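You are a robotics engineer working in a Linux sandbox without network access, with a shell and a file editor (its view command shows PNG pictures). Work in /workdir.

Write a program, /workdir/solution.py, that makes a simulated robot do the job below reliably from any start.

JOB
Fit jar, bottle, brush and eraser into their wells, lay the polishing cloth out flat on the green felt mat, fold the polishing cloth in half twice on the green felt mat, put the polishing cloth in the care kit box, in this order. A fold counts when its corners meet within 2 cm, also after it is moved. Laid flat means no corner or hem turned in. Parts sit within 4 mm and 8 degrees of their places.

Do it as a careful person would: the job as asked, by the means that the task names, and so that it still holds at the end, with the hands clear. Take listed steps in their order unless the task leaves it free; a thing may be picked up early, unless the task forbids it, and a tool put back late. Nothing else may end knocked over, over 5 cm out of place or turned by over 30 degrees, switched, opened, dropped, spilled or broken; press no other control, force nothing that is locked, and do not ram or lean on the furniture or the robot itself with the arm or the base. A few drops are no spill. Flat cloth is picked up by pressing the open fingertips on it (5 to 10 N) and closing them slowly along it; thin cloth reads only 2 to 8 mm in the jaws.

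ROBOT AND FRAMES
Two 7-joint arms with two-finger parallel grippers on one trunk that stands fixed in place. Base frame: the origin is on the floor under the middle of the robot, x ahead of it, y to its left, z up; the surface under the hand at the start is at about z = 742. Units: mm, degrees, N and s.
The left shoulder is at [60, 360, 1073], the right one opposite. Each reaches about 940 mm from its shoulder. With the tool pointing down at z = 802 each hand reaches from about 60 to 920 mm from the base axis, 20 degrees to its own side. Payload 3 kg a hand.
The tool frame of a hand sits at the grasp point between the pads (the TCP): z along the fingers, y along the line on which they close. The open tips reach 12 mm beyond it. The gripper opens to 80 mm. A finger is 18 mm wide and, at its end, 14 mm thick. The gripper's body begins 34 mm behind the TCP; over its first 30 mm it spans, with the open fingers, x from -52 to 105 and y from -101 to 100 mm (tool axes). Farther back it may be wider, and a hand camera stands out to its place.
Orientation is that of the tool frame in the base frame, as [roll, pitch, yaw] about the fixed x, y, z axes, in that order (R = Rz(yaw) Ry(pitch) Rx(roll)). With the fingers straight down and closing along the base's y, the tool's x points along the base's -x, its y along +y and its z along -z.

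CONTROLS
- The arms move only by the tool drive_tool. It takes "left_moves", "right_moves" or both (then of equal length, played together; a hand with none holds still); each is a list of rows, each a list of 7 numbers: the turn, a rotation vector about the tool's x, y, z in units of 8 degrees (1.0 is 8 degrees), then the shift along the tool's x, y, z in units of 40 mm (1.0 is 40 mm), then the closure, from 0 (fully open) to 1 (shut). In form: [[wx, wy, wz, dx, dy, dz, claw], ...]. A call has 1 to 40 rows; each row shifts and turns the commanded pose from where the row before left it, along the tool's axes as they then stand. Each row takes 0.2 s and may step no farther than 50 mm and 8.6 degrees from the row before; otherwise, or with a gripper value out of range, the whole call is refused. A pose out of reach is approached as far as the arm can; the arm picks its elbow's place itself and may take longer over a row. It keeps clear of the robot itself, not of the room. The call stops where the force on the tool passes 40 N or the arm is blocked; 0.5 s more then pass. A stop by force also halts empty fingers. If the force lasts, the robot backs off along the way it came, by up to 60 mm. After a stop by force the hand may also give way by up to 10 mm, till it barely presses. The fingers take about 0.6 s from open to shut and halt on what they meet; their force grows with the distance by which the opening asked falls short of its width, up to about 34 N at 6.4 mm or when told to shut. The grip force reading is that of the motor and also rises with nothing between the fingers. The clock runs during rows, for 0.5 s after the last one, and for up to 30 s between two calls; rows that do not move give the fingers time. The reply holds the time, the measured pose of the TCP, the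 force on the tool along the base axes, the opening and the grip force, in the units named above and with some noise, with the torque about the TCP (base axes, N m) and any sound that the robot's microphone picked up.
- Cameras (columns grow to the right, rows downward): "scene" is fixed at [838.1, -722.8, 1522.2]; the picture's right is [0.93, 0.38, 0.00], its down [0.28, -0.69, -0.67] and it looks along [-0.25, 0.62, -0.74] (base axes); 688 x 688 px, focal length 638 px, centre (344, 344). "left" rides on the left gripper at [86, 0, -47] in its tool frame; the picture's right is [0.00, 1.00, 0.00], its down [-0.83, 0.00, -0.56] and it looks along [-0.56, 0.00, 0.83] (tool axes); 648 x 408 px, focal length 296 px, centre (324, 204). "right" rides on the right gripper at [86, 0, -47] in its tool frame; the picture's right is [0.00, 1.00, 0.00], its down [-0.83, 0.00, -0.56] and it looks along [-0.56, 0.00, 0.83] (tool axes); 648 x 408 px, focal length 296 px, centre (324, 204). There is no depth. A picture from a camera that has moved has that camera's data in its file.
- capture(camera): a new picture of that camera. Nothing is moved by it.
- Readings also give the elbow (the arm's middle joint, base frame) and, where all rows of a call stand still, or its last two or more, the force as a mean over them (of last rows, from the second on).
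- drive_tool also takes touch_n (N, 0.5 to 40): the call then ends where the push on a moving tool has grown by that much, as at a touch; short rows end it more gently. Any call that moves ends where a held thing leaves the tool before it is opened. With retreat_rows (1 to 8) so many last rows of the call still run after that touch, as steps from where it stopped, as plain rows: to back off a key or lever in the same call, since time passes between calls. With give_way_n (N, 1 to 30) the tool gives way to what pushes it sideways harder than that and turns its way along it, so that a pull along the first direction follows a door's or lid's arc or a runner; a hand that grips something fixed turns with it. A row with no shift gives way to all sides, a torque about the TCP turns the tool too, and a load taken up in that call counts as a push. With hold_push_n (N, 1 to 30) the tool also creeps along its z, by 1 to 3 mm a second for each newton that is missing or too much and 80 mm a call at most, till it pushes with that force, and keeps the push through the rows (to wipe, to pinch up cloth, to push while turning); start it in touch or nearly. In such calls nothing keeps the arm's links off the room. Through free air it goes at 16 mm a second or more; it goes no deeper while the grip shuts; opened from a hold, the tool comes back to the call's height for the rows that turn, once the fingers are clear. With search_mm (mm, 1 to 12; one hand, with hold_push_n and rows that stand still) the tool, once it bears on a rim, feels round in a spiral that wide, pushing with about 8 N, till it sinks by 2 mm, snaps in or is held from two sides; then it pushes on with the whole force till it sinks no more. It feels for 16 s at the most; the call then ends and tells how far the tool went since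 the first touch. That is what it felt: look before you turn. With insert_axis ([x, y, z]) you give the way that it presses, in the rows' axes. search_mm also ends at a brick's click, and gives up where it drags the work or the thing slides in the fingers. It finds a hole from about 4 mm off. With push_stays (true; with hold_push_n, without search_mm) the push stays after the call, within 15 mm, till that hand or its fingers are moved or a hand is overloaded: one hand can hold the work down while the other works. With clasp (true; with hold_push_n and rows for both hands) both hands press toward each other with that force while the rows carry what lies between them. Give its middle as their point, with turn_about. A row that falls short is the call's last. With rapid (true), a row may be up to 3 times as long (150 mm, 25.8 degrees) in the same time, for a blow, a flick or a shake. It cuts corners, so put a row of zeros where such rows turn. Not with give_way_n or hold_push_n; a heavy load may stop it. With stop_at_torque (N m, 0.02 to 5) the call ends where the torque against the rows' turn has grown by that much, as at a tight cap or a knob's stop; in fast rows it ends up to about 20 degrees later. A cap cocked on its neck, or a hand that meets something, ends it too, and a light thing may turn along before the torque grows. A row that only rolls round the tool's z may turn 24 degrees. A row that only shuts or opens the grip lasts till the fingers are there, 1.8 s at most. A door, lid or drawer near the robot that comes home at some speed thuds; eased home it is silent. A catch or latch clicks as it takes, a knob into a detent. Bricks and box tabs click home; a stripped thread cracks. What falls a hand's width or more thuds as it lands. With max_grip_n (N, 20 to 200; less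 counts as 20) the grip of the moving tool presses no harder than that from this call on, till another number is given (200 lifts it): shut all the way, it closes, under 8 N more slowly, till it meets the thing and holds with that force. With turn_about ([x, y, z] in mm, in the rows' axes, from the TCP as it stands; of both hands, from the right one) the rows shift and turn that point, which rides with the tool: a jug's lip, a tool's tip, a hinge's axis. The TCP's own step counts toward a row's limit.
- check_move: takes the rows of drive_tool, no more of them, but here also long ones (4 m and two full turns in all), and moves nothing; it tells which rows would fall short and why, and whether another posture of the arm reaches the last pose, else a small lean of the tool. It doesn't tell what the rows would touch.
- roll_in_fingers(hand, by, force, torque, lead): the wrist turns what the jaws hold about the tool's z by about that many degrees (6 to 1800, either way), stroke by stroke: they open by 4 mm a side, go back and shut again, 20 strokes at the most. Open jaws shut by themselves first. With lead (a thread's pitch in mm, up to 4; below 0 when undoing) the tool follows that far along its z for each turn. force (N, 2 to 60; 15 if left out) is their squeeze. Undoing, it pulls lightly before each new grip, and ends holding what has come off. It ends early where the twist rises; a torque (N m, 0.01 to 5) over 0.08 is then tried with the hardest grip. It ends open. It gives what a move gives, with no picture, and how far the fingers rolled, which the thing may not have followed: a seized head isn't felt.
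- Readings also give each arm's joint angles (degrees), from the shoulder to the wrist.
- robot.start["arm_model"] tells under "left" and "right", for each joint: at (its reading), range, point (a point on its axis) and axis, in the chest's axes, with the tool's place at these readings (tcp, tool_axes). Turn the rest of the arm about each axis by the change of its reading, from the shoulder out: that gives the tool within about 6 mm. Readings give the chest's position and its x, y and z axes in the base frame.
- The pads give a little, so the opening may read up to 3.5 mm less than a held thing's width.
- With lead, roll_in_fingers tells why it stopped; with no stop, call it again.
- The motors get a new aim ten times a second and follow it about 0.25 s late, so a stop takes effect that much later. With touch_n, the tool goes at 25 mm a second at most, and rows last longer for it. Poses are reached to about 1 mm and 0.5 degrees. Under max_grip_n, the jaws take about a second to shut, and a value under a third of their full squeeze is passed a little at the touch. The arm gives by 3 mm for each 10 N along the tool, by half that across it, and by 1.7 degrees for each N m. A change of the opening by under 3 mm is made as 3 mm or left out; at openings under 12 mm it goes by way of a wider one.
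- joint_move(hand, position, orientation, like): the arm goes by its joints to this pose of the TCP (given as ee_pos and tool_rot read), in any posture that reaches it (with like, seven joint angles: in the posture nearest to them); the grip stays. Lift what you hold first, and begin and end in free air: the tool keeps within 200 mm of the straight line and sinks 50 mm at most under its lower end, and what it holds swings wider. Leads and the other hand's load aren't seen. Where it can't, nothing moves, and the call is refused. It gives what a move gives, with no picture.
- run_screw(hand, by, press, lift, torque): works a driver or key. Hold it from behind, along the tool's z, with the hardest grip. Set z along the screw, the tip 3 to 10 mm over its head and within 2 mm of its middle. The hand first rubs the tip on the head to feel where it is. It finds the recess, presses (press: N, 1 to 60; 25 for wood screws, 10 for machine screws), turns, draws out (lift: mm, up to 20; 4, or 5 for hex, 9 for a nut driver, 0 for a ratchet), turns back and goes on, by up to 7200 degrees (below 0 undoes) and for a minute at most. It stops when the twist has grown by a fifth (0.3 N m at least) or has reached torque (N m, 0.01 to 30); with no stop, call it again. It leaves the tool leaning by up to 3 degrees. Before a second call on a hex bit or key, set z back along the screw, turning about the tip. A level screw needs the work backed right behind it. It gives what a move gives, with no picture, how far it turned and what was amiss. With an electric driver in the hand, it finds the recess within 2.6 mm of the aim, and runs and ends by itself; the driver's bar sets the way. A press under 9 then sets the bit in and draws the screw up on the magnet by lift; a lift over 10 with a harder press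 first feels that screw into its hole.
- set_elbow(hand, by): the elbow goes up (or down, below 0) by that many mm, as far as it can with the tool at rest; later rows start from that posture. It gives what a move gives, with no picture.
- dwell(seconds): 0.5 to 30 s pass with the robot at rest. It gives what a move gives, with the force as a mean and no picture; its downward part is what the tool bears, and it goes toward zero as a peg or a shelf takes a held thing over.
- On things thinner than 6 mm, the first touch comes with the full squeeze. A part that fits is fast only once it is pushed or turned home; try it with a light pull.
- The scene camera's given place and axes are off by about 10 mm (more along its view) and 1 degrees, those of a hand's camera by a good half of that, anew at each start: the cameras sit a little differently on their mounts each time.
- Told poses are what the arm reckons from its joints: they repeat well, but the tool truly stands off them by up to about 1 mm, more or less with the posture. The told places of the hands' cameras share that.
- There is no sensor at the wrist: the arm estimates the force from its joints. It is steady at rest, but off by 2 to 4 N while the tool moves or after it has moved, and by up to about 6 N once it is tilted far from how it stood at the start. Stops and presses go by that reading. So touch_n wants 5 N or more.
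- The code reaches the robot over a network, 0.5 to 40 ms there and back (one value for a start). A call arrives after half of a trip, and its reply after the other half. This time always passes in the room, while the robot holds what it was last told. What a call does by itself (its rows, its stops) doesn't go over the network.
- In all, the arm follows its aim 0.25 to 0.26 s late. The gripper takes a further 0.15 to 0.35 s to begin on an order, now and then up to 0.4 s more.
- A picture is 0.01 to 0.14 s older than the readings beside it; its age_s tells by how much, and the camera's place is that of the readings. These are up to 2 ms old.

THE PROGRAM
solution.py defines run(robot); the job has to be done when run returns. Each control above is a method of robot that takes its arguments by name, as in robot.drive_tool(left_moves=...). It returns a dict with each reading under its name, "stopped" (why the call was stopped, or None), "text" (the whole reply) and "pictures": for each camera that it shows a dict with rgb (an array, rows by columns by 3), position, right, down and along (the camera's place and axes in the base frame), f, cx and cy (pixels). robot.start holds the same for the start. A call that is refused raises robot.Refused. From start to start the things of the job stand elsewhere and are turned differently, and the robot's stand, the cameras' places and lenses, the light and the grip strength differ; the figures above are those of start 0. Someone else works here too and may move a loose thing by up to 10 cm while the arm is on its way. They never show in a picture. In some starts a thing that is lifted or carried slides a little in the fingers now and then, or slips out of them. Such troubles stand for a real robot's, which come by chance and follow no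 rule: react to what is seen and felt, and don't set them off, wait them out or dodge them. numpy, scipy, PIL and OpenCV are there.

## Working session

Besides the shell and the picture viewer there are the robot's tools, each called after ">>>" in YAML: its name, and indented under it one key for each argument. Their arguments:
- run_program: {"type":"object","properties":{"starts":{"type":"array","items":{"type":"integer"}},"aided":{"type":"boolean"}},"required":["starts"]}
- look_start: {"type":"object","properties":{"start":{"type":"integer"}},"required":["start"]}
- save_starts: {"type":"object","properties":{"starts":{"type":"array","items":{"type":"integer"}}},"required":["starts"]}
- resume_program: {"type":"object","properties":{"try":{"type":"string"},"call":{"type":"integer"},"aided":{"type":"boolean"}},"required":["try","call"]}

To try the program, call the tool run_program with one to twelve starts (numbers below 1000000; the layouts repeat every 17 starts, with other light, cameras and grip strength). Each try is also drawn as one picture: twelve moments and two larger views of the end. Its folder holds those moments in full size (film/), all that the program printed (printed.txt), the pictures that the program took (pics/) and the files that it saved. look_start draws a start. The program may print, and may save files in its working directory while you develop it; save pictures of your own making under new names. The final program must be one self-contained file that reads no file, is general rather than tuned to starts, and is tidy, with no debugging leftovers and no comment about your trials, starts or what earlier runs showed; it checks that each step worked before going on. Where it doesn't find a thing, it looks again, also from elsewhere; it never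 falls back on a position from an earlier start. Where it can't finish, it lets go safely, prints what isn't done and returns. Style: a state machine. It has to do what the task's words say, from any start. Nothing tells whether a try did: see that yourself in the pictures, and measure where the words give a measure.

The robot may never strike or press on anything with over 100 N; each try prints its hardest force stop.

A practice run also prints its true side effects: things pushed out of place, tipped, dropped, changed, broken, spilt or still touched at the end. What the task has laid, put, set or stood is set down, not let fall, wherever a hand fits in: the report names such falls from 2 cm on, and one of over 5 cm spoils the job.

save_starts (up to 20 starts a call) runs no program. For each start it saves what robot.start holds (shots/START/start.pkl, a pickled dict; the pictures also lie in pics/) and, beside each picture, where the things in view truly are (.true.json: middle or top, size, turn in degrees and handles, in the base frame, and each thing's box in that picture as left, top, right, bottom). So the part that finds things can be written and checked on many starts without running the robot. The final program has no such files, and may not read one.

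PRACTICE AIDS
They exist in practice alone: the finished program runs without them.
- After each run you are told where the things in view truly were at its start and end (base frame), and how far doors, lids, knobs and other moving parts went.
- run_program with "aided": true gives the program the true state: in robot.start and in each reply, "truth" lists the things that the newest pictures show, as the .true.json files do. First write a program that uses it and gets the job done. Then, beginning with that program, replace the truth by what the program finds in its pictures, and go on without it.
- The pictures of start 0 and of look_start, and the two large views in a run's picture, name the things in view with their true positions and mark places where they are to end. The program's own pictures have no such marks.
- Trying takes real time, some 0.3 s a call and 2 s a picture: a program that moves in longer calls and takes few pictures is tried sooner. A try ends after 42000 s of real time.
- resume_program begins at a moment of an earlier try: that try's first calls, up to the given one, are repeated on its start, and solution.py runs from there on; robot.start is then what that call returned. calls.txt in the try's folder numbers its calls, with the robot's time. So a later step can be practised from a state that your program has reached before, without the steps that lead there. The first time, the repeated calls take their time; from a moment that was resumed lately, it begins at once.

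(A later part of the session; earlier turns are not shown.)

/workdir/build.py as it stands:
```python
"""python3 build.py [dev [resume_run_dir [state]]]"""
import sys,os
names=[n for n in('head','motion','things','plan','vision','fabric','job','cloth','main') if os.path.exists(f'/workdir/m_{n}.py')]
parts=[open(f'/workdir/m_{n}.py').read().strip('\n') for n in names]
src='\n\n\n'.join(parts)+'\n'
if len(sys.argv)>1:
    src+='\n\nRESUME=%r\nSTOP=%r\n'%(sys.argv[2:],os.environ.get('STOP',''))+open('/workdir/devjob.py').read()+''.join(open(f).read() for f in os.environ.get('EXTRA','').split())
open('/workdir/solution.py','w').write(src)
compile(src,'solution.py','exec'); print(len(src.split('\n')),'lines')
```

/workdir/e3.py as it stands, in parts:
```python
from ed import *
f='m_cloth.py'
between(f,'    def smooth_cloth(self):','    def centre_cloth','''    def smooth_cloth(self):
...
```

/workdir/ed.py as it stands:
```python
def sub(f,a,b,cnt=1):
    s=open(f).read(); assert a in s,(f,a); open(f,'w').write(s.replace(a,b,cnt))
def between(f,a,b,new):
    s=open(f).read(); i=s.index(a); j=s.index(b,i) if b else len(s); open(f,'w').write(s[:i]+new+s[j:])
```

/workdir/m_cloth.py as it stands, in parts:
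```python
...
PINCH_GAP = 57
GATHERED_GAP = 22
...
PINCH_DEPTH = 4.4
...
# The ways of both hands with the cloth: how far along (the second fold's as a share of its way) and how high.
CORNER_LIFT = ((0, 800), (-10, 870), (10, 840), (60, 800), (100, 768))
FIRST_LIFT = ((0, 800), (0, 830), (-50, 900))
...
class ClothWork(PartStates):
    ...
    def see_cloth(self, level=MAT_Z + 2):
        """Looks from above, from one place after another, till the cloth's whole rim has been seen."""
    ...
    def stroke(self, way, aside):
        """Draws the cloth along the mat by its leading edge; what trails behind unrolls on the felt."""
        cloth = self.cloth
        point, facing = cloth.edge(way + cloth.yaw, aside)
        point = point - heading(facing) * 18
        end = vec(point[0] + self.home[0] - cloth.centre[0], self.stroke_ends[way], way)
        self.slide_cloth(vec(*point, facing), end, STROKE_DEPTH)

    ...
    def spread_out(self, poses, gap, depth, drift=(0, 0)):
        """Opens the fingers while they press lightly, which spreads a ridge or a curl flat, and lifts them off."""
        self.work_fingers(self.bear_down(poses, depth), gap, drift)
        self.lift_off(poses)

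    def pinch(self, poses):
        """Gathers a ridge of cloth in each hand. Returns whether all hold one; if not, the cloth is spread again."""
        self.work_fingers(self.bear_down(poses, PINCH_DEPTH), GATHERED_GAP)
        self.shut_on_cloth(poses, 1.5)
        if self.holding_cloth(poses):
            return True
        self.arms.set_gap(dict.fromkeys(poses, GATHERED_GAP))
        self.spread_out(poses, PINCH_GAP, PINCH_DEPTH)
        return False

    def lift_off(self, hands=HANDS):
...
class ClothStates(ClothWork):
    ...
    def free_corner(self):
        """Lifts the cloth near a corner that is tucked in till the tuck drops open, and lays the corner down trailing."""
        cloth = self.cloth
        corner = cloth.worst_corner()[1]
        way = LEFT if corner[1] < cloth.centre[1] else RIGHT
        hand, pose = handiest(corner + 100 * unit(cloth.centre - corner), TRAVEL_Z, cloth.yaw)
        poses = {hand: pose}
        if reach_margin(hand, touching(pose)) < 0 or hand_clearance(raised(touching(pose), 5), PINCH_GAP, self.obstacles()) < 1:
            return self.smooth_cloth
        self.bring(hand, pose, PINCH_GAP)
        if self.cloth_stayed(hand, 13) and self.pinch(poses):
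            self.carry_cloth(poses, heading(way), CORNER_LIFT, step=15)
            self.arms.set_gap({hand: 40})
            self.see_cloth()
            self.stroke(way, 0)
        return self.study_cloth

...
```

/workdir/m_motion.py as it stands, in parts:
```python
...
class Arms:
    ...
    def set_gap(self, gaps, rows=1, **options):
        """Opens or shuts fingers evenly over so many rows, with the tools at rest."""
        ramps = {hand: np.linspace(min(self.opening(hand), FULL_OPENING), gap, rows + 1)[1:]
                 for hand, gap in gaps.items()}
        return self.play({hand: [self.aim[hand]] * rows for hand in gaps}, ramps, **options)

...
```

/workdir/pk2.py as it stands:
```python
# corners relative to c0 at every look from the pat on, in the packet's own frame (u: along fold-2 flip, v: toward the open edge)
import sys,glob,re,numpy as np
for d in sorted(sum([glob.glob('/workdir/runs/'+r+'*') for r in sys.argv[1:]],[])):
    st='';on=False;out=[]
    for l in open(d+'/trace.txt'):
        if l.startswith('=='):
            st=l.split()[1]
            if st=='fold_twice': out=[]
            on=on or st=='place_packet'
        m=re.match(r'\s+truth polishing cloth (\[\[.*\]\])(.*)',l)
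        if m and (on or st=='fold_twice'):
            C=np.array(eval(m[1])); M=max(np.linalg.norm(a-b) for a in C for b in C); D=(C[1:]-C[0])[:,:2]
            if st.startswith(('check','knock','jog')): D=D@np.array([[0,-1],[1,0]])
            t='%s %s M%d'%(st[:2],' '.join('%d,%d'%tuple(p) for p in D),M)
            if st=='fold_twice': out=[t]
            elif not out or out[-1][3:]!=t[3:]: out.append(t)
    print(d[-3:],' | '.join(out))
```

```bash
cd /workdir && grep "cloth share\|^== \|   @" runs/104_start127/trace.txt | cut -c1-230 | grep -v study_cloth
```

```text
   > cloth share 1.006 yaw -4.3 [736. 193.] [[604, 358], [604, 56], [869, 33], [895, 335]] [302, 266, 303, 292, 419, 403] TRUE ([260, 267, 303, 292, 419, 371], (0.99, 753.0))
== centre_cloth  (after call 6)
   > cloth share 1.012 yaw -1.5 [719. 102.] [[579, 260], [591, -40], [859, -52], [871, 251]] [300, 268, 303, 292, 419, 404] TRUE ([262, 268, 305, 292, 421, 373], (0.99, 753.0))
== free_corner  (after call 17)
   @ c800 [[563, 237, 744], [583, 33, 770], [839, -63, 743], [859, 244, 743]] 821.0 o [2.3] [629, 23, 799]
   @ c870 [[529, 175, 741], [590, 28, 834], [778, -78, 743], [826, 211, 743]] 884.0 o [2.3] [629, 13, 869]
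   @ c840 [[528, 177, 742], [590, 38, 801], [777, -79, 743], [826, 211, 743]] 846.0 o [2.3] [629, 32, 840]
   @ c800 [[528, 179, 742], [592, 78, 774], [776, -78, 743], [826, 211, 743]] 805.0 o [2.3] [629, 83, 800]
   @ c768 [[528, 179, 742], [590, 110, 756], [778, -49, 743], [825, 211, 743]] 776.0 o [2.3] [630, 123, 768]
   > cloth share 0.603 yaw 5.8 [705. 101.] [[528, 178], [538, 62], [852, 9], [824, 211]] [116, 318, 204, 298, 365, 322] TRUE ([94, 249, 263, 299, 340, 261], (0.6, 772.0))
   > cloth share 0.624 yaw 2.0 [713. 302.] [[541, 393], [545, 280], [844, 200], [836, 410]] [113, 310, 210, 295, 359, 319] TRUE ([94, 251, 281, 295, 343, 258], (0.63, 772.0))
== smooth_cloth  (after call 55)
   > cloth share 0.681 yaw -22.2 [767. 140.] [[650, 307], [607, 201], [760, -49], [928, 193]] [114, 293, 295, 300, 373, 321] TRUE ([105, 269, 297, 299, 371, 264], (0.68, 773.0))
== smooth_cloth  (after call 66)
   > cloth share 0.680 yaw -22.2 [767. 140.] [[650, 307], [608, 200], [760, -49], [928, 193]] [115, 292, 295, 300, 373, 320] TRUE ([105, 269, 297, 299, 371, 264], (0.68, 773.0))
== smooth_cloth  (after call 69)
   > cloth share 0.681 yaw -22.2 [767. 140.] [[650, 307], [607, 202], [761, -49], [928, 194]] [113, 294, 295, 300, 373, 321] TRUE ([105, 269, 297, 299, 371, 264], (0.68, 773.0))
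== smooth_cloth  (after call 72)
   > cloth share 0.675 yaw 2.3 [755. 307.] [[580, 408], [586, 292], [828, 135], [878, 422]] [116, 288, 291, 298, 369, 320] TRUE ([104, 267, 298, 297, 369, 262], (0.68, 773.0))
== smooth_cloth  (after call 86)
   > cloth share 0.941 yaw -13.6 [704.  58.] [[585, 238], [559, -32], [805, -120], [873, 166]] [271, 261, 294, 297, 420, 371] TRUE ([234, 258, 293, 296, 419, 336], (0.93, 769.0))
== smooth_cloth  (after call 97)
   > cloth share 1.018 yaw -4.6 [731. 260.] [[589, 423], [585, 128], [861, 96], [892, 400]] [295, 278, 306, 304, 425, 410] TRUE ([282, 267, 304, 301, 425, 390], (0.99, 756.0))
== centre_cloth  (after call 111)
   > cloth share 1.020 yaw -1.1 [717. 102.] [[568, 257], [594, -42], [859, -53], [867, 251]] [300, 265, 304, 299, 425, 400] TRUE ([263, 266, 306, 297, 426, 371], (1.0, 751.0))
== free_corner  (after call 122)
   @ c800 [[551, 224, 743], [593, 5, 743], [848, -59, 743], [850, 245, 743]] 804.0 o [2.1] [633, 29, 799]
   @ c870 [[522, 147, 741], [577, 20, 803], [783, -76, 743], [815, 210, 743]] 874.0 o [2.1] [633, 19, 869]
   @ c840 [[522, 147, 742], [579, 26, 774], [781, -76, 743], [815, 210, 743]] 844.0 o [2.1] [633, 39, 840]
   @ c800 [[522, 147, 742], [577, 57, 747], [781, -76, 743], [815, 210, 743]] 804.0 o [2.1] [633, 89, 799]
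   @ c768 [[521, 146, 742], [574, 78, 751], [768, -52, 743], [816, 210, 743]] 789.0 o [2.1] [633, 129, 768]
   > cloth share 0.586 yaw 6.9 [707.  95.] [[522, 146], [581, 32], [843, -2], [815, 210]] [128, 264, 214, 300, 353, 294] TRUE ([103, 231, 271, 302, 323, 290], (0.58, 787.0))
   > cloth share 0.614 yaw 2.7 [711. 298.] [[529, 365], [576, 250], [830, 195], [826, 411]] [124, 260, 216, 301, 346, 297] TRUE ([103, 236, 287, 301, 329, 292], (0.61, 784.0))
== smooth_cloth  (after call 160)
   > cloth share 0.633 yaw -26.6 [780. 118.] [[654, 277], [640, 157], [790, -48], [938, 160]] [121, 254, 255, 307, 352, 298] TRUE ([105, 249, 293, 307, 348, 288], (0.64, 779.0))
== smooth_cloth  (after call 171)
   > cloth share 0.632 yaw -26.6 [780. 118.] [[655, 277], [641, 156], [790, -48], [938, 160]] [122, 253, 255, 306, 352, 297] TRUE ([105, 249, 293, 307, 348, 288], (0.64, 779.0))
== smooth_cloth  (after call 174)
   > cloth share 0.632 yaw -26.6 [780. 118.] [[654, 277], [641, 156], [793, -47], [939, 159]] [122, 254, 252, 308, 353, 298] TRUE ([105, 249, 293, 307, 348, 288], (0.64, 779.0))
== smooth_cloth  (after call 177)
```

View /workdir/start0/pics/000_scene.png

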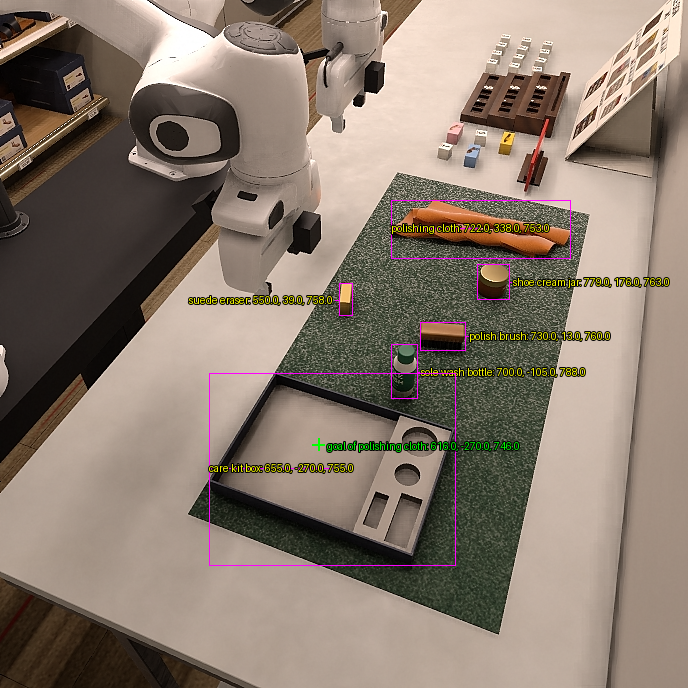

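```bash
cd /workdir && cat > e4.py <<'E'
from ed import *
f='m_cloth.py'
sub(f,'''            self.arms.set_gap({hand: 40})
            self.see_cloth()
            self.stroke(way, 0)
''','''            self.unpinch({hand: self.arms.aim[hand]})
''')
sub(f,'CORNER_LIFT = ((0, 800), (-10, 870), (10, 840), (60, 800), (100, 768))','CORNER_LIFT = ((0, 800), (0, 825), (15, 792), (30, 766), (-30, 762))')
sub(f,'''        self.arms.set_gap(dict.fromkeys(poses, GATHERED_GAP))
        self.spread_out(poses, PINCH_GAP, PINCH_DEPTH)
        return False
''','''        self.unpinch(poses)
        return False

    def unpinch(self, poses):
        self.arms.set_gap(dict.fromkeys(poses, GATHERED_GAP))
        self.spread_out(poses, PINCH_GAP, PINCH_DEPTH)
''')
E
python3 e4.py; python3 build.py dev; cat dry.py | head -30
```

```text
1929 lines
"""python3 dry.py RUN state [state...]: runs states of solution.py on a kinematic stand-in, with the cloth as the snapshot had it"""
import sys,glob,os,numpy as np,types
from scipy.spatial.transform import Rotation as R
os.makedirs('/tmp/dry_start9',exist_ok=True); os.chdir('/tmp/dry_start9')
G={'__name__':'solution'}; m=types.ModuleType('solution'); sys.modules['solution']=m; G=m.__dict__
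exec(compile(open('/workdir/solution.py').read(),'solution.py','exec'),G)
class Fake:
    class Refused(Exception): pass
    def __init__(s): s.n=0
    def dwell(s,**k): return s.start
    def drive_tool(s,**k):
        r=dict(s.start); s.n+=1; out=[]
        for h in('left','right'):
            rows=k.get(h+'_moves')
            if not rows: continue
            p=np.array(r[h+'_ee_pos']); A=R.from_euler('xyz',r[h+'_tool_rot'],degrees=True).as_matrix(); worst=999; low=999
            for row in rows:
                assert np.linalg.norm(row[:3])*8<=8.6 and np.linalg.norm(row[3:6])*40<=50,row
                p=p+A@row[3:6]*40; A=A@R.from_rotvec(np.array(row[:3])*8,degrees=True).as_matrix()
                pose=G['pose_from'](p,A,s.job.arms.aim[h][3]); worst=min(worst,G['reach_margin'](h,pose))
                low=min(low,G['clearance'](G['Frame'].of_tool(pose)(G['HAND_BODY']),s.job.obstacles()),G['Frame'].of_tool(pose)(G['HAND_BODY'])[:,2].min()-742)
            r[h+'_ee_pos']=p.tolist(); r[h+'_tool_rot']=R.from_matrix(A).as_euler('xyz',degrees=True).tolist(); r[h+'_opening']=max(4.4,80*(1-rows[-1][6]))
            out.append('%s %s o%.0f reach %.0f body %.0f'%(h[0],pose.round().astype(int).tolist(),r[h+'_opening'],worst,low))
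        r['stopped']=None; r['text']=''; s.start=r; print(s.n,len(rows or k['left_moves']),*out); return r
f=Fake(); G['SPY']=types.SimpleNamespace(tag='',say=print,known={})
def snap(name): return G['unpick'](open(sorted(glob.glob('/workdir/runs/%s*/snap_*_%s.pkl'%(sys.argv[1],name)))[-1],'rb'),f)[1]
for a in sys.argv[2:]:
    state,src,mv=(a+'::').split(':')[:3]; d=snap(src or state); f.start=d['arms'].reading; P=f.start.setdefault('pictures',{}); P.setdefault('scene',{'f':638.3})
    if mv:
        t,x,y=map(float,mv.split(',')); c=d['cloth']; M=G['turned'](t)[:2,:2]
```

>>> run_program:
  starts: [263,280,297,314,272,289,271,288,265,282,268,285]
  aided: true

```text
start 263: the program ran to its end; ended at 375 s after 258 calls; force stops 0; side effects: none; picture: runs/105_start263/film.png
truly, at the start (base frame, mm): shoe cream jar middle [708.0, 9.0, 763.0], turned -91.0 degrees; sole wash bottle middle [650.0, 121.0, 788.0], turned -131.0 degrees; polish brush middle [580.0, 39.0, 760.0], turned 120.0 degrees; suede eraser middle [791.0, -45.0, 758.0], turned 76.0 degrees; polishing cloth middle [785.0, 337.0, 753.0], its own corners [[663.0, 399.0, 744.0], [617.0, 274.0, 743.0], [902.0, 307.0, 743.0], [945.0, 412.0, 750.0]], 39% lying open; green felt mat top [760.0, 35.0, 742.0], turned 90.0 degrees; care kit box top [666.0, -270.0, 746.0], turned -90.0 degrees; care kit box middle [705.0, -270.0, 755.0], turned -90.0 degrees; number one cube middle [630.0, 590.0, 754.0], turned -96.0 degrees; harbour style block middle [692.0, 595.0, 754.0], turned -87.0 degrees
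truly, at the end (base frame, mm): shoe cream jar middle [807.0, -204.0, 771.0], turned -90.0 degrees; sole wash bottle middle [808.0, -261.0, 796.0], turned -131.0 degrees; polish brush middle [823.0, -328.0, 768.0], turned 90.0 degrees; suede eraser middle [785.0, -328.0, 766.0], turned 90.0 degrees; polishing cloth middle [649.0, -245.0, 751.0], its own corners [[608.0, -171.0, 747.0], [566.0, -173.0, 748.0], [566.0, -176.0, 747.0], [603.0, -171.0, 749.0]], 29% lying open; green felt mat top [760.0, 35.0, 742.0], turned 90.0 degrees; care kit box top [666.0, -270.0, 746.0], turned -90.0 degrees; number one cube middle [630.0, 590.0, 754.0], turned -96.0 degrees; harbour style block middle [692.0, 595.0, 754.0], turned -87.0 degrees; care kit box middle [705.0, -270.0, 755.0], turned -90.0 degrees
smooth_cloth smooth_cloth centre_cloth fold_once fold_twice square_packet take_packet stow_packet check_packet jog_packet check_packet check_parts Done.

start 280: the program ran to its end; ended at 410 s after 269 calls; force stops 0; side effects: none; picture: runs/105_start280/film.png
truly, at the start (base frame, mm): shoe cream jar middle [708.0, 9.0, 763.0], turned -91.0 degrees; sole wash bottle middle [650.0, 121.0, 788.0], turned -131.0 degrees; polish brush middle [580.0, 39.0, 760.0], turned 120.0 degrees; suede eraser middle [791.0, -45.0, 758.0], turned 76.0 degrees; polishing cloth middle [785.0, 337.0, 753.0], its own corners [[663.0, 399.0, 744.0], [617.0, 274.0, 743.0], [902.0, 307.0, 743.0], [945.0, 412.0, 750.0]], 39% lying open; green felt mat top [760.0, 35.0, 742.0], turned 90.0 degrees; care kit box top [666.0, -270.0, 746.0], turned -90.0 degrees; care kit box middle [705.0, -270.0, 755.0], turned -90.0 degrees
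truly, at the end (base frame, mm): shoe cream jar middle [808.0, -204.0, 771.0], turned -91.0 degrees; sole wash bottle middle [808.0, -262.0, 796.0], turned -131.0 degrees; polish brush middle [823.0, -328.0, 768.0], turned 89.0 degrees; suede eraser middle [785.0, -328.0, 766.0], turned 90.0 degrees; polishing cloth middle [641.0, -243.0, 750.0], its own corners [[585.0, -170.0, 747.0], [575.0, -174.0, 757.0], [570.0, -173.0, 752.0], [576.0, -170.0, 748.0]], 28% lying open; green felt mat top [760.0, 35.0, 742.0], turned 90.0 degrees; care kit box top [666.0, -270.0, 746.0], turned -90.0 degrees; number one cube middle [630.0, 590.0, 754.0], turned -96.0 degrees; harbour style block middle [692.0, 595.0, 754.0], turned -87.0 degrees; dune style block middle [630.0, 680.0, 754.0], turned -90.0 degrees; care kit box middle [705.0, -270.0, 755.0], turned -90.0 degrees; number zero cube middle [692.0, 680.0, 754.0], turned -82.0 degrees
smooth_cloth smooth_cloth centre_cloth fold_once fold_twice square_packet take_packet stow_packet check_packet jog_packet check_packet check_parts Done.

start 297: the program ran to its end; ended at 610 s after 413 calls; force stops 0; side effects: none; picture: runs/105_start297/film.png
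truly, at the start (base frame, mm): shoe cream jar middle [708.0, 9.0, 763.0], turned -91.0 degrees; sole wash bottle middle [650.0, 121.0, 788.0], turned -131.0 degrees; polish brush middle [580.0, 39.0, 760.0], turned 120.0 degrees; suede eraser middle [791.0, -45.0, 758.0], turned 76.0 degrees; polishing cloth middle [785.0, 337.0, 753.0], its own corners [[663.0, 399.0, 744.0], [617.0, 274.0, 743.0], [902.0, 307.0, 743.0], [945.0, 412.0, 750.0]], 39% lying open; green felt mat top [760.0, 35.0, 742.0], turned 90.0 degrees; care kit box top [666.0, -270.0, 746.0], turned -90.0 degrees; care kit box middle [705.0, -270.0, 755.0], turned -90.0 degrees
truly, at the end (base frame, mm): shoe cream jar middle [808.0, -203.0, 771.0], turned -89.0 degrees; sole wash bottle middle [808.0, -262.0, 796.0], turned -48.0 degrees; polish brush middle [823.0, -328.0, 768.0], turned 90.0 degrees; suede eraser middle [786.0, -328.0, 766.0], turned -90.0 degrees; polishing cloth middle [640.0, -242.0, 752.0], its own corners [[566.0, -171.0, 747.0], [566.0, -186.0, 756.0], [566.0, -179.0, 749.0], [567.0, -174.0, 748.0]], 27% lying open; green felt mat top [760.0, 35.0, 742.0], turned 90.0 degrees; care kit box top [666.0, -270.0, 746.0], turned -90.0 degrees; care kit box middle [705.0, -270.0, 755.0], turned -90.0 degrees
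inspect_part inspect_part stand_part inspect_part inspect_part free_part inspect_part inspect_part stand_part inspect_part smooth_cloth smooth_cloth centre_cloth fold_once fold_twice square_packet take_packet stow_packet check_packet jog_packet check_packet check_parts Done.

start 314: the program ran to its end; ended at 383 s after 264 calls; force stops 0; side effects: none; picture: runs/105_start314/film.png
truly, at the start (base frame, mm): shoe cream jar middle [708.0, 9.0, 763.0], turned -91.0 degrees; sole wash bottle middle [650.0, 120.0, 788.0], turned -131.0 degrees; polish brush middle [580.0, 39.0, 760.0], turned 120.0 degrees; suede eraser middle [791.0, -45.0, 758.0], turned 76.0 degrees; polishing cloth middle [785.0, 337.0, 753.0], its own corners [[663.0, 399.0, 744.0], [617.0, 274.0, 743.0], [902.0, 307.0, 743.0], [945.0, 411.0, 750.0]], 39% lying open; green felt mat top [760.0, 35.0, 742.0], turned 90.0 degrees; care kit box top [666.0, -270.0, 746.0], turned -90.0 degrees; care kit box middle [705.0, -270.0, 755.0], turned -90.0 degrees
truly, at the end (base frame, mm): shoe cream jar middle [808.0, -205.0, 771.0], turned -91.0 degrees; sole wash bottle middle [808.0, -262.0, 796.0], turned -130.0 degrees; polish brush middle [823.0, -328.0, 768.0], turned 90.0 degrees; suede eraser middle [785.0, -328.0, 766.0], turned 90.0 degrees; polishing cloth middle [638.0, -242.0, 750.0], its own corners [[567.0, -171.0, 747.0], [575.0, -171.0, 755.0], [566.0, -176.0, 754.0], [566.0, -172.0, 749.0]], 26% lying open; green felt mat top [760.0, 35.0, 742.0], turned 90.0 degrees; care kit box top [666.0, -270.0, 746.0], turned -90.0 degrees; harbour style block middle [692.0, 595.0, 754.0], turned -87.0 degrees; care kit box middle [705.0, -270.0, 755.0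], turned -90.0 degrees
smooth_cloth smooth_cloth centre_cloth fold_once fold_twice square_packet take_packet stow_packet check_packet jog_packet check_packet check_parts Done.

start 272: the program ran to its end; ended at 418 s after 288 calls; force stops 0; side effects: none; picture: runs/105_start272/film.png
truly, at the start (base frame, mm): shoe cream jar middle [779.0, 176.0, 763.0], turned 117.0 degrees; sole wash bottle middle [700.0, -105.0, 788.0], turned -44.0 degrees; polish brush middle [730.0, 13.0, 760.0], turned -164.0 degrees; suede eraser middle [550.0, 39.0, 758.0], turned -73.0 degrees; polishing cloth middle [722.0, 338.0, 753.0], its own corners [[606.0, 411.0, 744.0], [550.0, 291.0, 743.0], [836.0, 298.0, 743.0], [887.0, 401.0, 749.0]], 40% lying open; green felt mat top [710.0, 35.0, 742.0], turned 90.0 degrees; care kit box top [616.0, -270.0, 746.0], turned -90.0 degrees; care kit box middle [655.0, -270.0, 755.0], turned -90.0 degrees; number one cube middle [580.0, 590.0, 754.0], turned -96.0 degrees; harbour style block middle [642.0, 595.0, 754.0], turned -87.0 degrees; sale header middle [780.0, 610.0, 781.0], turned -90.0 degrees
truly, at the end (base frame, mm): shoe cream jar middle [757.0, -204.0, 771.0], turned 93.0 degrees; sole wash bottle middle [758.0, -261.0, 796.0], turned -44.0 degrees; polish brush middle [773.0, -327.0, 768.0], turned -90.0 degrees; suede eraser middle [735.0, -327.0, 766.0], turned -90.0 degrees; polishing cloth middle [591.0, -243.0, 750.0], its own corners [[521.0, -171.0, 747.0], [523.0, -177.0, 756.0], [516.0, -176.0, 755.0], [516.0, -171.0, 749.0]], 27% lying open; green felt mat top [710.0, 35.0, 742.0], turned 90.0 degrees; care kit box top [616.0, -270.0, 746.0], turned -90.0 degrees; number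 one cube middle [580.0, 590.0, 754.0], turned -96.0 degrees; harbour style block middle [642.0, 595.0, 754.0], turned -87.0 degrees; dune style block middle [580.0, 680.0, 754.0], turned -90.0 degrees; care kit box middle [655.0, -270.0, 755.0], turned -90.0 degrees; number zero cube middle [642.0, 680.0, 754.0], turned -82.0 degrees
stand_part inspect_part inspect_part smooth_cloth smooth_cloth centre_cloth fold_once fold_twice square_packet take_packet stow_packet check_packet jog_packet check_packet check_parts Done.

start 289: the program ran to its end; ended at 399 s after 271 calls; force stops 0; side effects: none; picture: runs/105_start289/film.png
truly, at the start (base frame, mm): shoe cream jar middle [779.0, 175.0, 763.0], turned 117.0 degrees; sole wash bottle middle [700.0, -106.0, 788.0], turned -44.0 degrees; polish brush middle [730.0, 13.0, 760.0], turned -164.0 degrees; suede eraser middle [550.0, 39.0, 758.0], turned -73.0 degrees; polishing cloth middle [722.0, 337.0, 753.0], its own corners [[606.0, 411.0, 744.0], [550.0, 291.0, 743.0], [836.0, 297.0, 743.0], [887.0, 400.0, 749.0]], 40% lying open; green felt mat top [710.0, 35.0, 742.0], turned 90.0 degrees; care kit box top [616.0, -270.0, 746.0], turned -90.0 degrees; care kit box middle [655.0, -270.0, 755.0], turned -90.0 degrees
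truly, at the end (base frame, mm): shoe cream jar middle [757.0, -205.0, 771.0], turned 100.0 degrees; sole wash bottle middle [758.0, -262.0, 796.0], turned -44.0 degrees; polish brush middle [773.0, -329.0, 768.0], turned -90.0 degrees; suede eraser middle [735.0, -328.0, 766.0], turned -90.0 degrees; polishing cloth middle [589.0, -241.0, 750.0], its own corners [[520.0, -171.0, 747.0], [522.0, -174.0, 759.0], [517.0, -172.0, 758.0], [516.0, -171.0, 749.0]], 26% lying open; green felt mat top [710.0, 35.0, 742.0], turned 90.0 degrees; care kit box top [616.0, -270.0, 746.0], turned -90.0 degrees; number one cube middle [580.0, 590.0, 754.0], turned -96.0 degrees; harbour style block middle [642.0, 595.0, 754.0], turned -87.0 degrees; care kit box middle [655.0, -270.0, 755.0], turned -90.0 degrees
stand_part inspect_part smooth_cloth smooth_cloth centre_cloth fold_once fold_twice square_packet take_packet stow_packet check_packet jog_packet check_packet check_parts Done.

start 271: the program ran to its end; ended at 413 s after 289 calls; force stops 1, the hardest at 47 N; side effects: none; picture: runs/105_start271/film.png
truly, at the start (base frame, mm): shoe cream jar middle [576.0, -161.0, 763.0], turned -24.0 degrees; sole wash bottle middle [564.0, -26.0, 788.0], turned 89.0 degrees; polish brush middle [755.0, -20.0, 760.0], turned 97.0 degrees; suede eraser middle [730.0, -127.0, 758.0], turned -45.0 degrees; polishing cloth middle [741.0, 130.0, 753.0], its own corners [[636.0, 217.0, 744.0], [563.0, 106.0, 743.0], [849.0, 75.0, 743.0], [914.0, 169.0, 750.0]], 39% lying open; green felt mat top [710.0, -65.0, 742.0], turned 90.0 degrees; care kit box top [616.0, -370.0, 746.0], turned -90.0 degrees; care kit box middle [655.0, -370.0, 755.0], turned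 -90.0 degrees; number one cube middle [580.0, 490.0, 754.0], turned -96.0 degrees; harbour style block middle [642.0, 495.0, 754.0], turned -87.0 degrees
truly, at the end (base frame, mm): shoe cream jar middle [758.0, -304.0, 771.0], turned -19.0 degrees; sole wash bottle middle [758.0, -363.0, 796.0], turned 91.0 degrees; polish brush middle [774.0, -428.0, 768.0], turned 90.0 degrees; suede eraser middle [735.0, -428.0, 766.0], turned -90.0 degrees; polishing cloth middle [592.0, -341.0, 751.0], its own corners [[525.0, -271.0, 747.0], [520.0, -273.0, 757.0], [516.0, -271.0, 749.0], [517.0, -275.0, 748.0]], 27% lying open; green felt mat top [710.0, -65.0, 742.0], turned 90.0 degrees; care kit box top [616.0, -370.0, 746.0], turned -90.0 degrees; number one cube middle [580.0, 490.0, 754.0], turned -96.0 degrees; dune style block middle [580.0, 580.0, 754.0], turned -90.0 degrees; harbour style block middle [642.0, 495.0, 754.0], turned -87.0 degrees; number zero cube middle [642.0, 580.0, 754.0], turned -82.0 degrees; care kit box middle [655.0, -370.0, 755.0], turned -90.0 degrees; meadow style block middle [704.0, 580.0, 754.0], turned -88.0 degrees; sale header middle [780.0, 510.0, 781.0], turned -90.0 degrees; header rack middle [780.0, 510.0, 750.0], turned -90.0 degrees
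inspect_part smooth_cloth smooth_cloth centre_cloth fold_once fold_twice square_packet take_packet stow_packet check_packet jog_packet check_packet check_parts Done.

start 288: the program ran to its end; ended at 421 s after 285 calls; force stops 1, the hardest at 40 N; side effects: none; picture: runs/105_start288/film.png
truly, at the start (base frame, mm): shoe cream jar middle [576.0, -161.0, 763.0], turned -24.0 degrees; sole wash bottle middle [564.0, -26.0, 788.0], turned 89.0 degrees; polish brush middle [755.0, -20.0, 760.0], turned 97.0 degrees; suede eraser middle [730.0, -126.0, 758.0], turned -45.0 degrees; polishing cloth middle [741.0, 130.0, 753.0], its own corners [[636.0, 217.0, 744.0], [563.0, 106.0, 743.0], [849.0, 75.0, 743.0], [914.0, 169.0, 750.0]], 39% lying open; green felt mat top [710.0, -65.0, 742.0], turned 90.0 degrees; care kit box top [616.0, -370.0, 746.0], turned -90.0 degrees; care kit box middle [655.0, -370.0, 755.0], turned -90.0 degrees; harbour style block middle [642.0, 495.0, 754.0], turned -87.0 degrees; sale header middle [780.0, 510.0, 781.0], turned -90.0 degrees
truly, at the end (base frame, mm): shoe cream jar middle [757.0, -304.0, 771.0], turned -25.0 degrees; sole wash bottle middle [758.0, -361.0, 796.0], turned 89.0 degrees; polish brush middle [773.0, -428.0, 768.0], turned 90.0 degrees; suede eraser middle [735.0, -428.0, 766.0], turned -90.0 degrees; polishing cloth middle [589.0, -342.0, 750.0], its own corners [[525.0, -271.0, 747.0], [524.0, -274.0, 760.0], [517.0, -273.0, 754.0], [517.0, -271.0, 749.0]], 27% lying open; green felt mat top [710.0, -65.0, 742.0], turned 90.0 degrees; care kit box top [616.0, -370.0, 746.0], turned -90.0 degrees; number one cube middle [580.0, 490.0, 754.0], turned -96.0 degrees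; dune style block middle [580.0, 580.0, 754.0], turned -90.0 degrees; harbour style block middle [642.0, 495.0, 754.0], turned -87.0 degrees; number zero cube middle [642.0, 580.0, 754.0], turned -82.0 degrees; care kit box middle [655.0, -370.0, 755.0], turned -90.0 degrees; meadow style block middle [704.0, 580.0, 754.0], turned -88.0 degrees; sale header middle [780.0, 510.0, 781.0], turned -90.0 degrees; header rack middle [780.0, 510.0, 750.0], turned -90.0 degrees
smooth_cloth smooth_cloth centre_cloth fold_once fold_twice fold_twice square_packet take_packet stow_packet check_packet jog_packet check_packet check_parts Done.

start 265: the program ran to its end; ended at 398 s after 282 calls; force stops 0; side effects: none; picture: runs/105_start265/film.png
truly, at the start (base frame, mm): shoe cream jar middle [737.0, -102.0, 763.0], turned 55.0 degrees; sole wash bottle middle [649.0, -152.0, 788.0], turned -33.0 degrees; polish brush middle [583.0, -143.0, 760.0], turned -86.0 degrees; suede eraser middle [587.0, -61.0, 758.0], turned -165.0 degrees; polishing cloth middle [727.0, 243.0, 753.0], its own corners [[623.0, 332.0, 744.0], [550.0, 220.0, 743.0], [834.0, 187.0, 743.0], [899.0, 280.0, 749.0]], 39% lying open; green felt mat top [710.0, -15.0, 742.0], turned 90.0 degrees; care kit box top [616.0, -320.0, 746.0], turned -90.0 degrees; care kit box middle [655.0, -320.0, 755.0], turned -90.0 degrees; number one cube middle [580.0, 540.0, 754.0], turned -96.0 degrees; harbour style block middle [642.0, 545.0, 754.0], turned -87.0 degrees
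truly, at the end (base frame, mm): shoe cream jar middle [757.0, -255.0, 771.0], turned 54.0 degrees; sole wash bottle middle [758.0, -312.0, 796.0], turned -31.0 degrees; polish brush middle [774.0, -379.0, 768.0], turned -90.0 degrees; suede eraser middle [734.0, -378.0, 766.0], turned 90.0 degrees; polishing cloth middle [589.0, -292.0, 750.0], its own corners [[525.0, -221.0, 747.0], [527.0, -221.0, 761.0], [516.0, -222.0, 750.0], [518.0, -221.0, 749.0]], 26% lying open; green felt mat top [710.0, -15.0, 742.0], turned 90.0 degrees; care kit box top [616.0, -320.0, 746.0], turned -90.0 degrees; harbour style block middle [642.0, 545.0, 754.0], turned -87.0 degrees; care kit box middle [655.0, -320.0, 755.0], turned -90.0 degrees
smooth_cloth smooth_cloth centre_cloth fold_once fold_twice fold_twice square_packet take_packet stow_packet check_packet jog_packet check_packet check_parts Done.

start 282: the program ran to its end; ended at 360 s after 251 calls; force stops 0; side effects: none; picture: runs/105_start282/film.png
truly, at the start (base frame, mm): shoe cream jar middle [737.0, -102.0, 763.0], turned 55.0 degrees; sole wash bottle middle [649.0, -152.0, 788.0], turned -33.0 degrees; polish brush middle [583.0, -143.0, 760.0], turned -86.0 degrees; suede eraser middle [587.0, -61.0, 758.0], turned -165.0 degrees; polishing cloth middle [727.0, 243.0, 753.0], its own corners [[623.0, 332.0, 744.0], [550.0, 220.0, 743.0], [834.0, 187.0, 743.0], [899.0, 280.0, 749.0]], 39% lying open; green felt mat top [710.0, -15.0, 742.0], turned 90.0 degrees; care kit box top [616.0, -320.0, 746.0], turned -90.0 degrees; care kit box middle [655.0, -320.0, 755.0], turned -90.0 degrees; number one cube middle [580.0, 540.0, 754.0], turned -96.0 degrees; harbour style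 block middle [642.0, 545.0, 754.0], turned -87.0 degrees
truly, at the end (base frame, mm): shoe cream jar middle [756.0, -254.0, 771.0], turned 54.0 degrees; sole wash bottle middle [757.0, -311.0, 796.0], turned -33.0 degrees; polish brush middle [774.0, -378.0, 768.0], turned -90.0 degrees; suede eraser middle [735.0, -378.0, 766.0], turned 90.0 degrees; polishing cloth middle [588.0, -292.0, 750.0], its own corners [[521.0, -221.0, 747.0], [520.0, -226.0, 757.0], [516.0, -223.0, 750.0], [516.0, -221.0, 748.0]], 27% lying open; green felt mat top [710.0, -15.0, 742.0], turned 90.0 degrees; care kit box top [616.0, -320.0, 746.0], turned -90.0 degrees; number one cube middle [580.0, 540.0, 754.0], turned -96.0 degrees; harbour style block middle [642.0, 545.0, 754.0], turned -87.0 degrees; care kit box middle [655.0, -320.0, 755.0], turned -90.0 degrees; sale header middle [780.0, 560.0, 781.0], turned -90.0 degrees
smooth_cloth smooth_cloth centre_cloth fold_once fold_twice square_packet take_packet stow_packet check_packet jog_packet check_packet check_parts Done.

start 268: the program ran to its end; ended at 400 s after 281 calls; force stops 0; side effects: none; picture: runs/105_start268/film.png
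truly, at the start (base frame, mm): shoe cream jar middle [706.0, 68.0, 763.0], turned 170.0 degrees; sole wash bottle middle [784.0, -79.0, 788.0], turned -11.0 degrees; polish brush middle [726.0, -147.0, 760.0], turned -179.0 degrees; suede eraser middle [636.0, 80.0, 758.0], turned 128.0 degrees; polishing cloth middle [753.0, 277.0, 753.0], its own corners [[628.0, 331.0, 744.0], [587.0, 206.0, 743.0], [872.0, 253.0, 743.0], [907.0, 363.0, 749.0]], 39% lying open; green felt mat top [760.0, -15.0, 742.0], turned 90.0 degrees; care kit box top [666.0, -320.0, 746.0], turned -90.0 degrees; care kit box middle [705.0, -320.0, 755.0], turned -90.0 degrees; number one cube middle [630.0, 540.0, 754.0], turned -96.0 degrees
truly, at the end (base frame, mm): shoe cream jar middle [808.0, -254.0, 771.0], turned 170.0 degrees; sole wash bottle middle [806.0, -311.0, 796.0], turned -11.0 degrees; polish brush middle [823.0, -379.0, 768.0], turned 90.0 degrees; suede eraser middle [786.0, -378.0, 766.0], turned 90.0 degrees; polishing cloth middle [643.0, -292.0, 751.0], its own corners [[580.0, -221.0, 747.0], [574.0, -221.0, 759.0], [570.0, -221.0, 759.0], [574.0, -225.0, 749.0]], 26% lying open; green felt mat top [760.0, -15.0, 742.0], turned 90.0 degrees; care kit box top [666.0, -320.0, 746.0], turned -90.0 degrees; care kit box middle [705.0, -320.0, 755.0], turned -90.0 degrees
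inspect_part smooth_cloth smooth_cloth centre_cloth fold_once fold_twice square_packet take_packet stow_packet check_packet jog_packet check_packet check_parts Done.

start 285: the program ran to its end; ended at 452 s after 305 calls; force stops 0; side effects: none; picture: runs/105_start285/film.png
truly, at the start (base frame, mm): shoe cream jar middle [706.0, 69.0, 763.0], turned 170.0 degrees; sole wash bottle middle [784.0, -78.0, 788.0], turned -11.0 degrees; polish brush middle [726.0, -147.0, 760.0], turned -179.0 degrees; suede eraser middle [636.0, 81.0, 758.0], turned 128.0 degrees; polishing cloth middle [753.0, 277.0, 753.0], its own corners [[628.0, 332.0, 744.0], [587.0, 206.0, 743.0], [872.0, 253.0, 743.0], [907.0, 364.0, 749.0]], 39% lying open; green felt mat top [760.0, -15.0, 742.0], turned 90.0 degrees; care kit box top [666.0, -320.0, 746.0], turned -90.0 degrees; care kit box middle [705.0, -320.0, 755.0], turned -90.0 degrees; number one cube middle [630.0, 540.0, 754.0], turned -96.0 degrees; harbour style block middle [692.0, 545.0, 754.0], turned -87.0 degrees
truly, at the end (base frame, mm): shoe cream jar middle [807.0, -254.0, 771.0], turned 144.0 degrees; sole wash bottle middle [807.0, -311.0, 796.0], turned -11.0 degrees; polish brush middle [823.0, -378.0, 768.0], turned -90.0 degrees; suede eraser middle [784.0, -378.0, 766.0], turned 90.0 degrees; polishing cloth middle [639.0, -292.0, 750.0], its own corners [[572.0, -221.0, 747.0], [571.0, -222.0, 757.0], [568.0, -221.0, 754.0], [567.0, -221.0, 749.0]], 26% lying open; green felt mat top [760.0, -15.0, 742.0], turned 90.0 degrees; care kit box top [666.0, -320.0, 746.0], turned -90.0 degrees; number one cube middle [630.0, 540.0, 754.0], turned -96.0 degrees; dune style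 block middle [630.0, 630.0, 754.0], turned -90.0 degrees; harbour style block middle [692.0, 545.0, 754.0], turned -87.0 degrees; number zero cube middle [692.0, 630.0, 754.0], turned -82.0 degrees; care kit box middle [705.0, -320.0, 755.0], turned -90.0 degrees
inspect_part stand_part inspect_part smooth_cloth smooth_cloth centre_cloth fold_once fold_twice square_packet take_packet stow_packet check_packet jog_packet check_packet check_parts Done.
```

```bash
cd /workdir; python3 st.py 105; python3 sm1.py 105 | cut -c1-170; python3 pk2.py 105; python3 f1s.py 105
```

```text
105_263 t4 i4 sm2 ce F1 ps2 F2 pp2 sq tp st ck jog_packet ck cp |  
105_265 t4 i4 sm2 ce F1 ps F2 ps F2 pp2 sq tp st ck jog_packet ck cp |  
105_268 t5 i4 sm2 ce F1 ps2 F2 pp2 sq tp st ck jog_packet ck cp |  
105_271 t5 i5 sm2 ce F1 ps F2 pp2 sq tp st ck jog_packet ck cp |  
105_272 t6 i4 sm2 ce F1 ps F2 pp2 sq tp st ck jog_packet ck cp |  
105_280 t4 i5 sm2 ce F1 ps2 F2 pp2 sq tp st ck jog_packet ck cp |  
105_282 t4 i4 sm2 ce F1 ps F2 pp2 sq tp st ck jog_packet ck cp |  
105_285 t6 i4 sm2 ce F1 ps2 F2 pp2 sq tp st ck jog_packet ck cp |  
105_288 t4 i5 sm2 ce F1 ps F2 ps F2 pp2 sq tp st ck jog_packet ck cp |  
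105_289 t5 i4 sm2 ce F1 ps F2 pp2 sq tp st ck jog_packet ck cp |  
105_297 t11 i5 sm2 ce F1 ps2 F2 pp2 sq tp st ck jog_packet ck cp |  
105_314 t4 i4 sm2 ce F1 ps2 F2 pp2 sq tp st ck jog_packet ck cp |  
105_272 L 0 l press u134 v3 yaw 101 pitch 0 F8 way -54,-389 | c1c2 286 c0c1 206 z743 | then 299 300 307 293 shear -22  
105_289 L 0 l press u133 v2 yaw 102 pitch -0 F11 way -52,-386 | c1c2 285 c0c1 203 z743 | then 299 301 307 293 shear -22  
105_263 L 8 l press u136 v3 yaw 108 pitch -0 F11 way -68,-384 | c1c2 284 c0c1 200 z743 | then 299 300 307 293 shear -19  
105_280 L 8 l press u136 v3 yaw 108 pitch -0 F7 way -68,-384 | c1c2 284 c0c1 200 z743 | then 300 302 306 294 shear -19  
105_297 L 8 l press u138 v4 yaw 108 pitch 0 F9 way -67,-384 | c1c2 284 c0c1 201 z743 | then 300 302 307 292 shear -19  
105_314 L 8 l press u136 v2 yaw 108 pitch -0 F12 way -67,-383 | c1c2 284 c0c1 199 z743 | then 300 302 306 294 shear -20  
105_265 L10 l press u135 v3 yaw 94 pitch -0 F7 way -57,-349 | c1c2 285 c0c1 200 z743 | then 299 300 306 294 shear -19  
105_282 L10 l press u135 v3 yaw 94 pitch -0 F10 way -59,-348 | c1c2 285 c0c1 201 z743 | then 298 300 307 294 shear -23  
105_271 L16 r press u140 v1 yaw -86 pitch 0 F10 way -75,-282 | c1c2 282 c0c1 198 z743 | then 301 304 308 291 shear -21  
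105_288 L16 r press u137 v2 yaw -86 pitch 1 F9 way -74,-281 | c1c2 283 c0c1 199 z743 | then 300 303 305 289 shear -24  
263 fo -4,-253 0,-254 6,6 M262 | pl 3,29 -2,39 5,4 M39 | pl 0,28 -6,39 5,5 M39 | ta 1,31 -1,36 2,4 M36 | ch -16,28 -16,35 -11,-4 M39 | ch -2,42 -5,42 0,5 M42
265 fo -41,-258 -21,-241 10,-1 M262 | pl -8,-7 -2,10 5,4 M20 | pl -3,-7 -2,9 5,4 M17 | ta -5,-10 -4,5 0,1 M16 | ch -15,-15 -15,-2 -10,-2 M25 | ch 0,-2 -1,9 0,7 M15
268 fo 0,-249 6,-250 2,9 M261 | pl -2,8 5,14 3,9 M15 | pl -1,8 5,13 2,9 M14 | ta 0,9 3,12 2,7 M15 | ch -1,4 0,8 -7,4 M12 | ch 0,6 0,10 -4,6 M15
271 fo -8,-247 -12,-248 1,10 M263 | pl -3,7 10,8 2,10 M16 | pl -3,8 9,9 1,10 M15 | ta -4,4 3,8 -1,3 M14 | ch -8,-3 -5,3 -12,1 M12 | ch -2,5 0,9 -4,8 M11
272 fo -16,-247 -12,-248 6,7 M258 | pl -6,1 2,4 6,8 M17 | pl -4,0 2,4 6,8 M15 | ta -8,-4 -4,2 -1,3 M13 | ch -20,-13 -19,-5 -13,-2 M25 | ch -6,-2 -5,5 0,5 M11
280 fo 3,-251 7,-252 7,7 M261 | pl -6,2 1,6 8,6 M15 | pl -4,0 1,5 8,5 M15 | ta -7,-5 -4,-1 0,0 M14 | ch -25,-9 -22,-3 -11,-2 M28 | ch -4,10 -3,15 0,9 M16
282 fo -2,-250 -9,-251 6,9 M265 | pl -10,3 -1,6 8,8 M20 | pl -7,0 -1,5 7,7 M18 | ta -9,-3 -3,2 3,2 M17 | ch -18,-9 -14,-3 -9,-1 M22 | ch -5,1 -2,5 0,5 M11
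285 fo 0,-248 4,-249 5,8 M259 | pl -2,0 4,5 5,8 M15 | pl -2,0 4,4 5,8 M15 | ta -5,-4 -1,0 0,2 M11 | ch -15,-13 -12,-8 -9,-4 M22 | ch -1,1 0,4 0,5 M10
288 fo -28,-242 -9,-243 4,9 M255 | pl -12,3 1,4 4,7 M19 | pl -9,0 1,5 4,8 M20 | ta -12,-3 -6,0 -2,3 M17 | ch -19,-12 -16,-5 -10,-1 M26 | ch -3,1 -2,8 0,8 M13
289 fo -5,-246 3,-248 6,7 M257 | pl -8,4 4,8 7,6 M18 | pl -8,3 2,8 6,7 M18 | ta -9,-2 -3,1 0,3 M16 | ch -12,-11 -10,-4 -12,-1 M20 | ch -3,-2 -1,3 0,4 M12
297 fo -7,-249 -1,-250 5,6 M258 | pl -22,25 0,15 5,7 M34 | pl -21,23 0,15 6,7 M31 | ta -9,6 -2,5 1,-1 M14 | ch -20,-2 -14,3 -12,-3 M21 | ch -15,0 -8,0 -3,-1 M17
314 fo -1,-250 2,-250 7,7 M259 | pl -4,4 6,5 7,7 M13 | pl 3,1 5,5 6,7 M9 | ta 0,-3 -2,3 0,4 M9 | ch -7,-14 -15,-5 -11,-2 M17 | ch 0,-8 -5,1 -1,1 M11
105_263 shear -19 L off +0.5 F 6.3/ 5.8  R off +2.7 F 5.5/ 5.2 c3-c0 +6,+5 c2-c1 +2,+4
105_265 shear -18 L off +0.4 F 7.1/ 4.6  R off +4.1 F 7.8/ 8.0 c3-c0 +3,+13 c2-c1 +8,+10
105_268 shear -20 L off -0.2 F 7.7/ 6.6  R off +3.9 F 9.1/ 6.6 c3-c0 +3,+9 c2-c1 +2,+5
105_271 shear -21 L off -0.7 F 8.2/ 7.2  R off +3.0 F 8.0/ 6.9 c3-c0 +0,+12 c2-c1 +7,+6
105_272 shear -19 L off -1.3 F 6.5/ 7.5  R off +0.6 F 7.0/ 6.8 c3-c0 +7,+7 c2-c1 +2,+5
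105_280 shear -18 L off +0.0 F 5.5/ 6.0  R off +0.4 F 3.9/ 5.0 c3-c0 +7,+6 c2-c1 +3,+3
105_282 shear -20 L off -1.2 F 8.6/ 7.8  R off +2.9 F10.1/ 9.5 c3-c0 +5,+9 c2-c1 +2,+6
105_285 shear -19 L off -1.9 F 5.1/ 6.3  R off +2.2 F 1.0/ 1.7 c3-c0 +5,+7 c2-c1 +3,+5
105_288 shear -24 L off -1.9 F 7.4/ 6.5  R off +3.6 F 2.9/ 2.8 c3-c0 +4,+8 c2-c1 +2,+7
105_289 shear -21 L off -1.0 F12.8/11.2  R off +3.4 F 4.5/ 4.0 c3-c0 +5,+7 c2-c1 +2,+3
105_297 shear -15 L off +0.2 F 5.5/ 9.3  R off +1.1 F 4.9/ 4.9 c3-c0 +5,+7 c2-c1 +2,+3
105_314 shear -18 L off -0.2 F 8.9/ 8.7  R off +0.6 F 4.1/ 3.3 c3-c0 +8,+5 c2-c1 +2,+3
```

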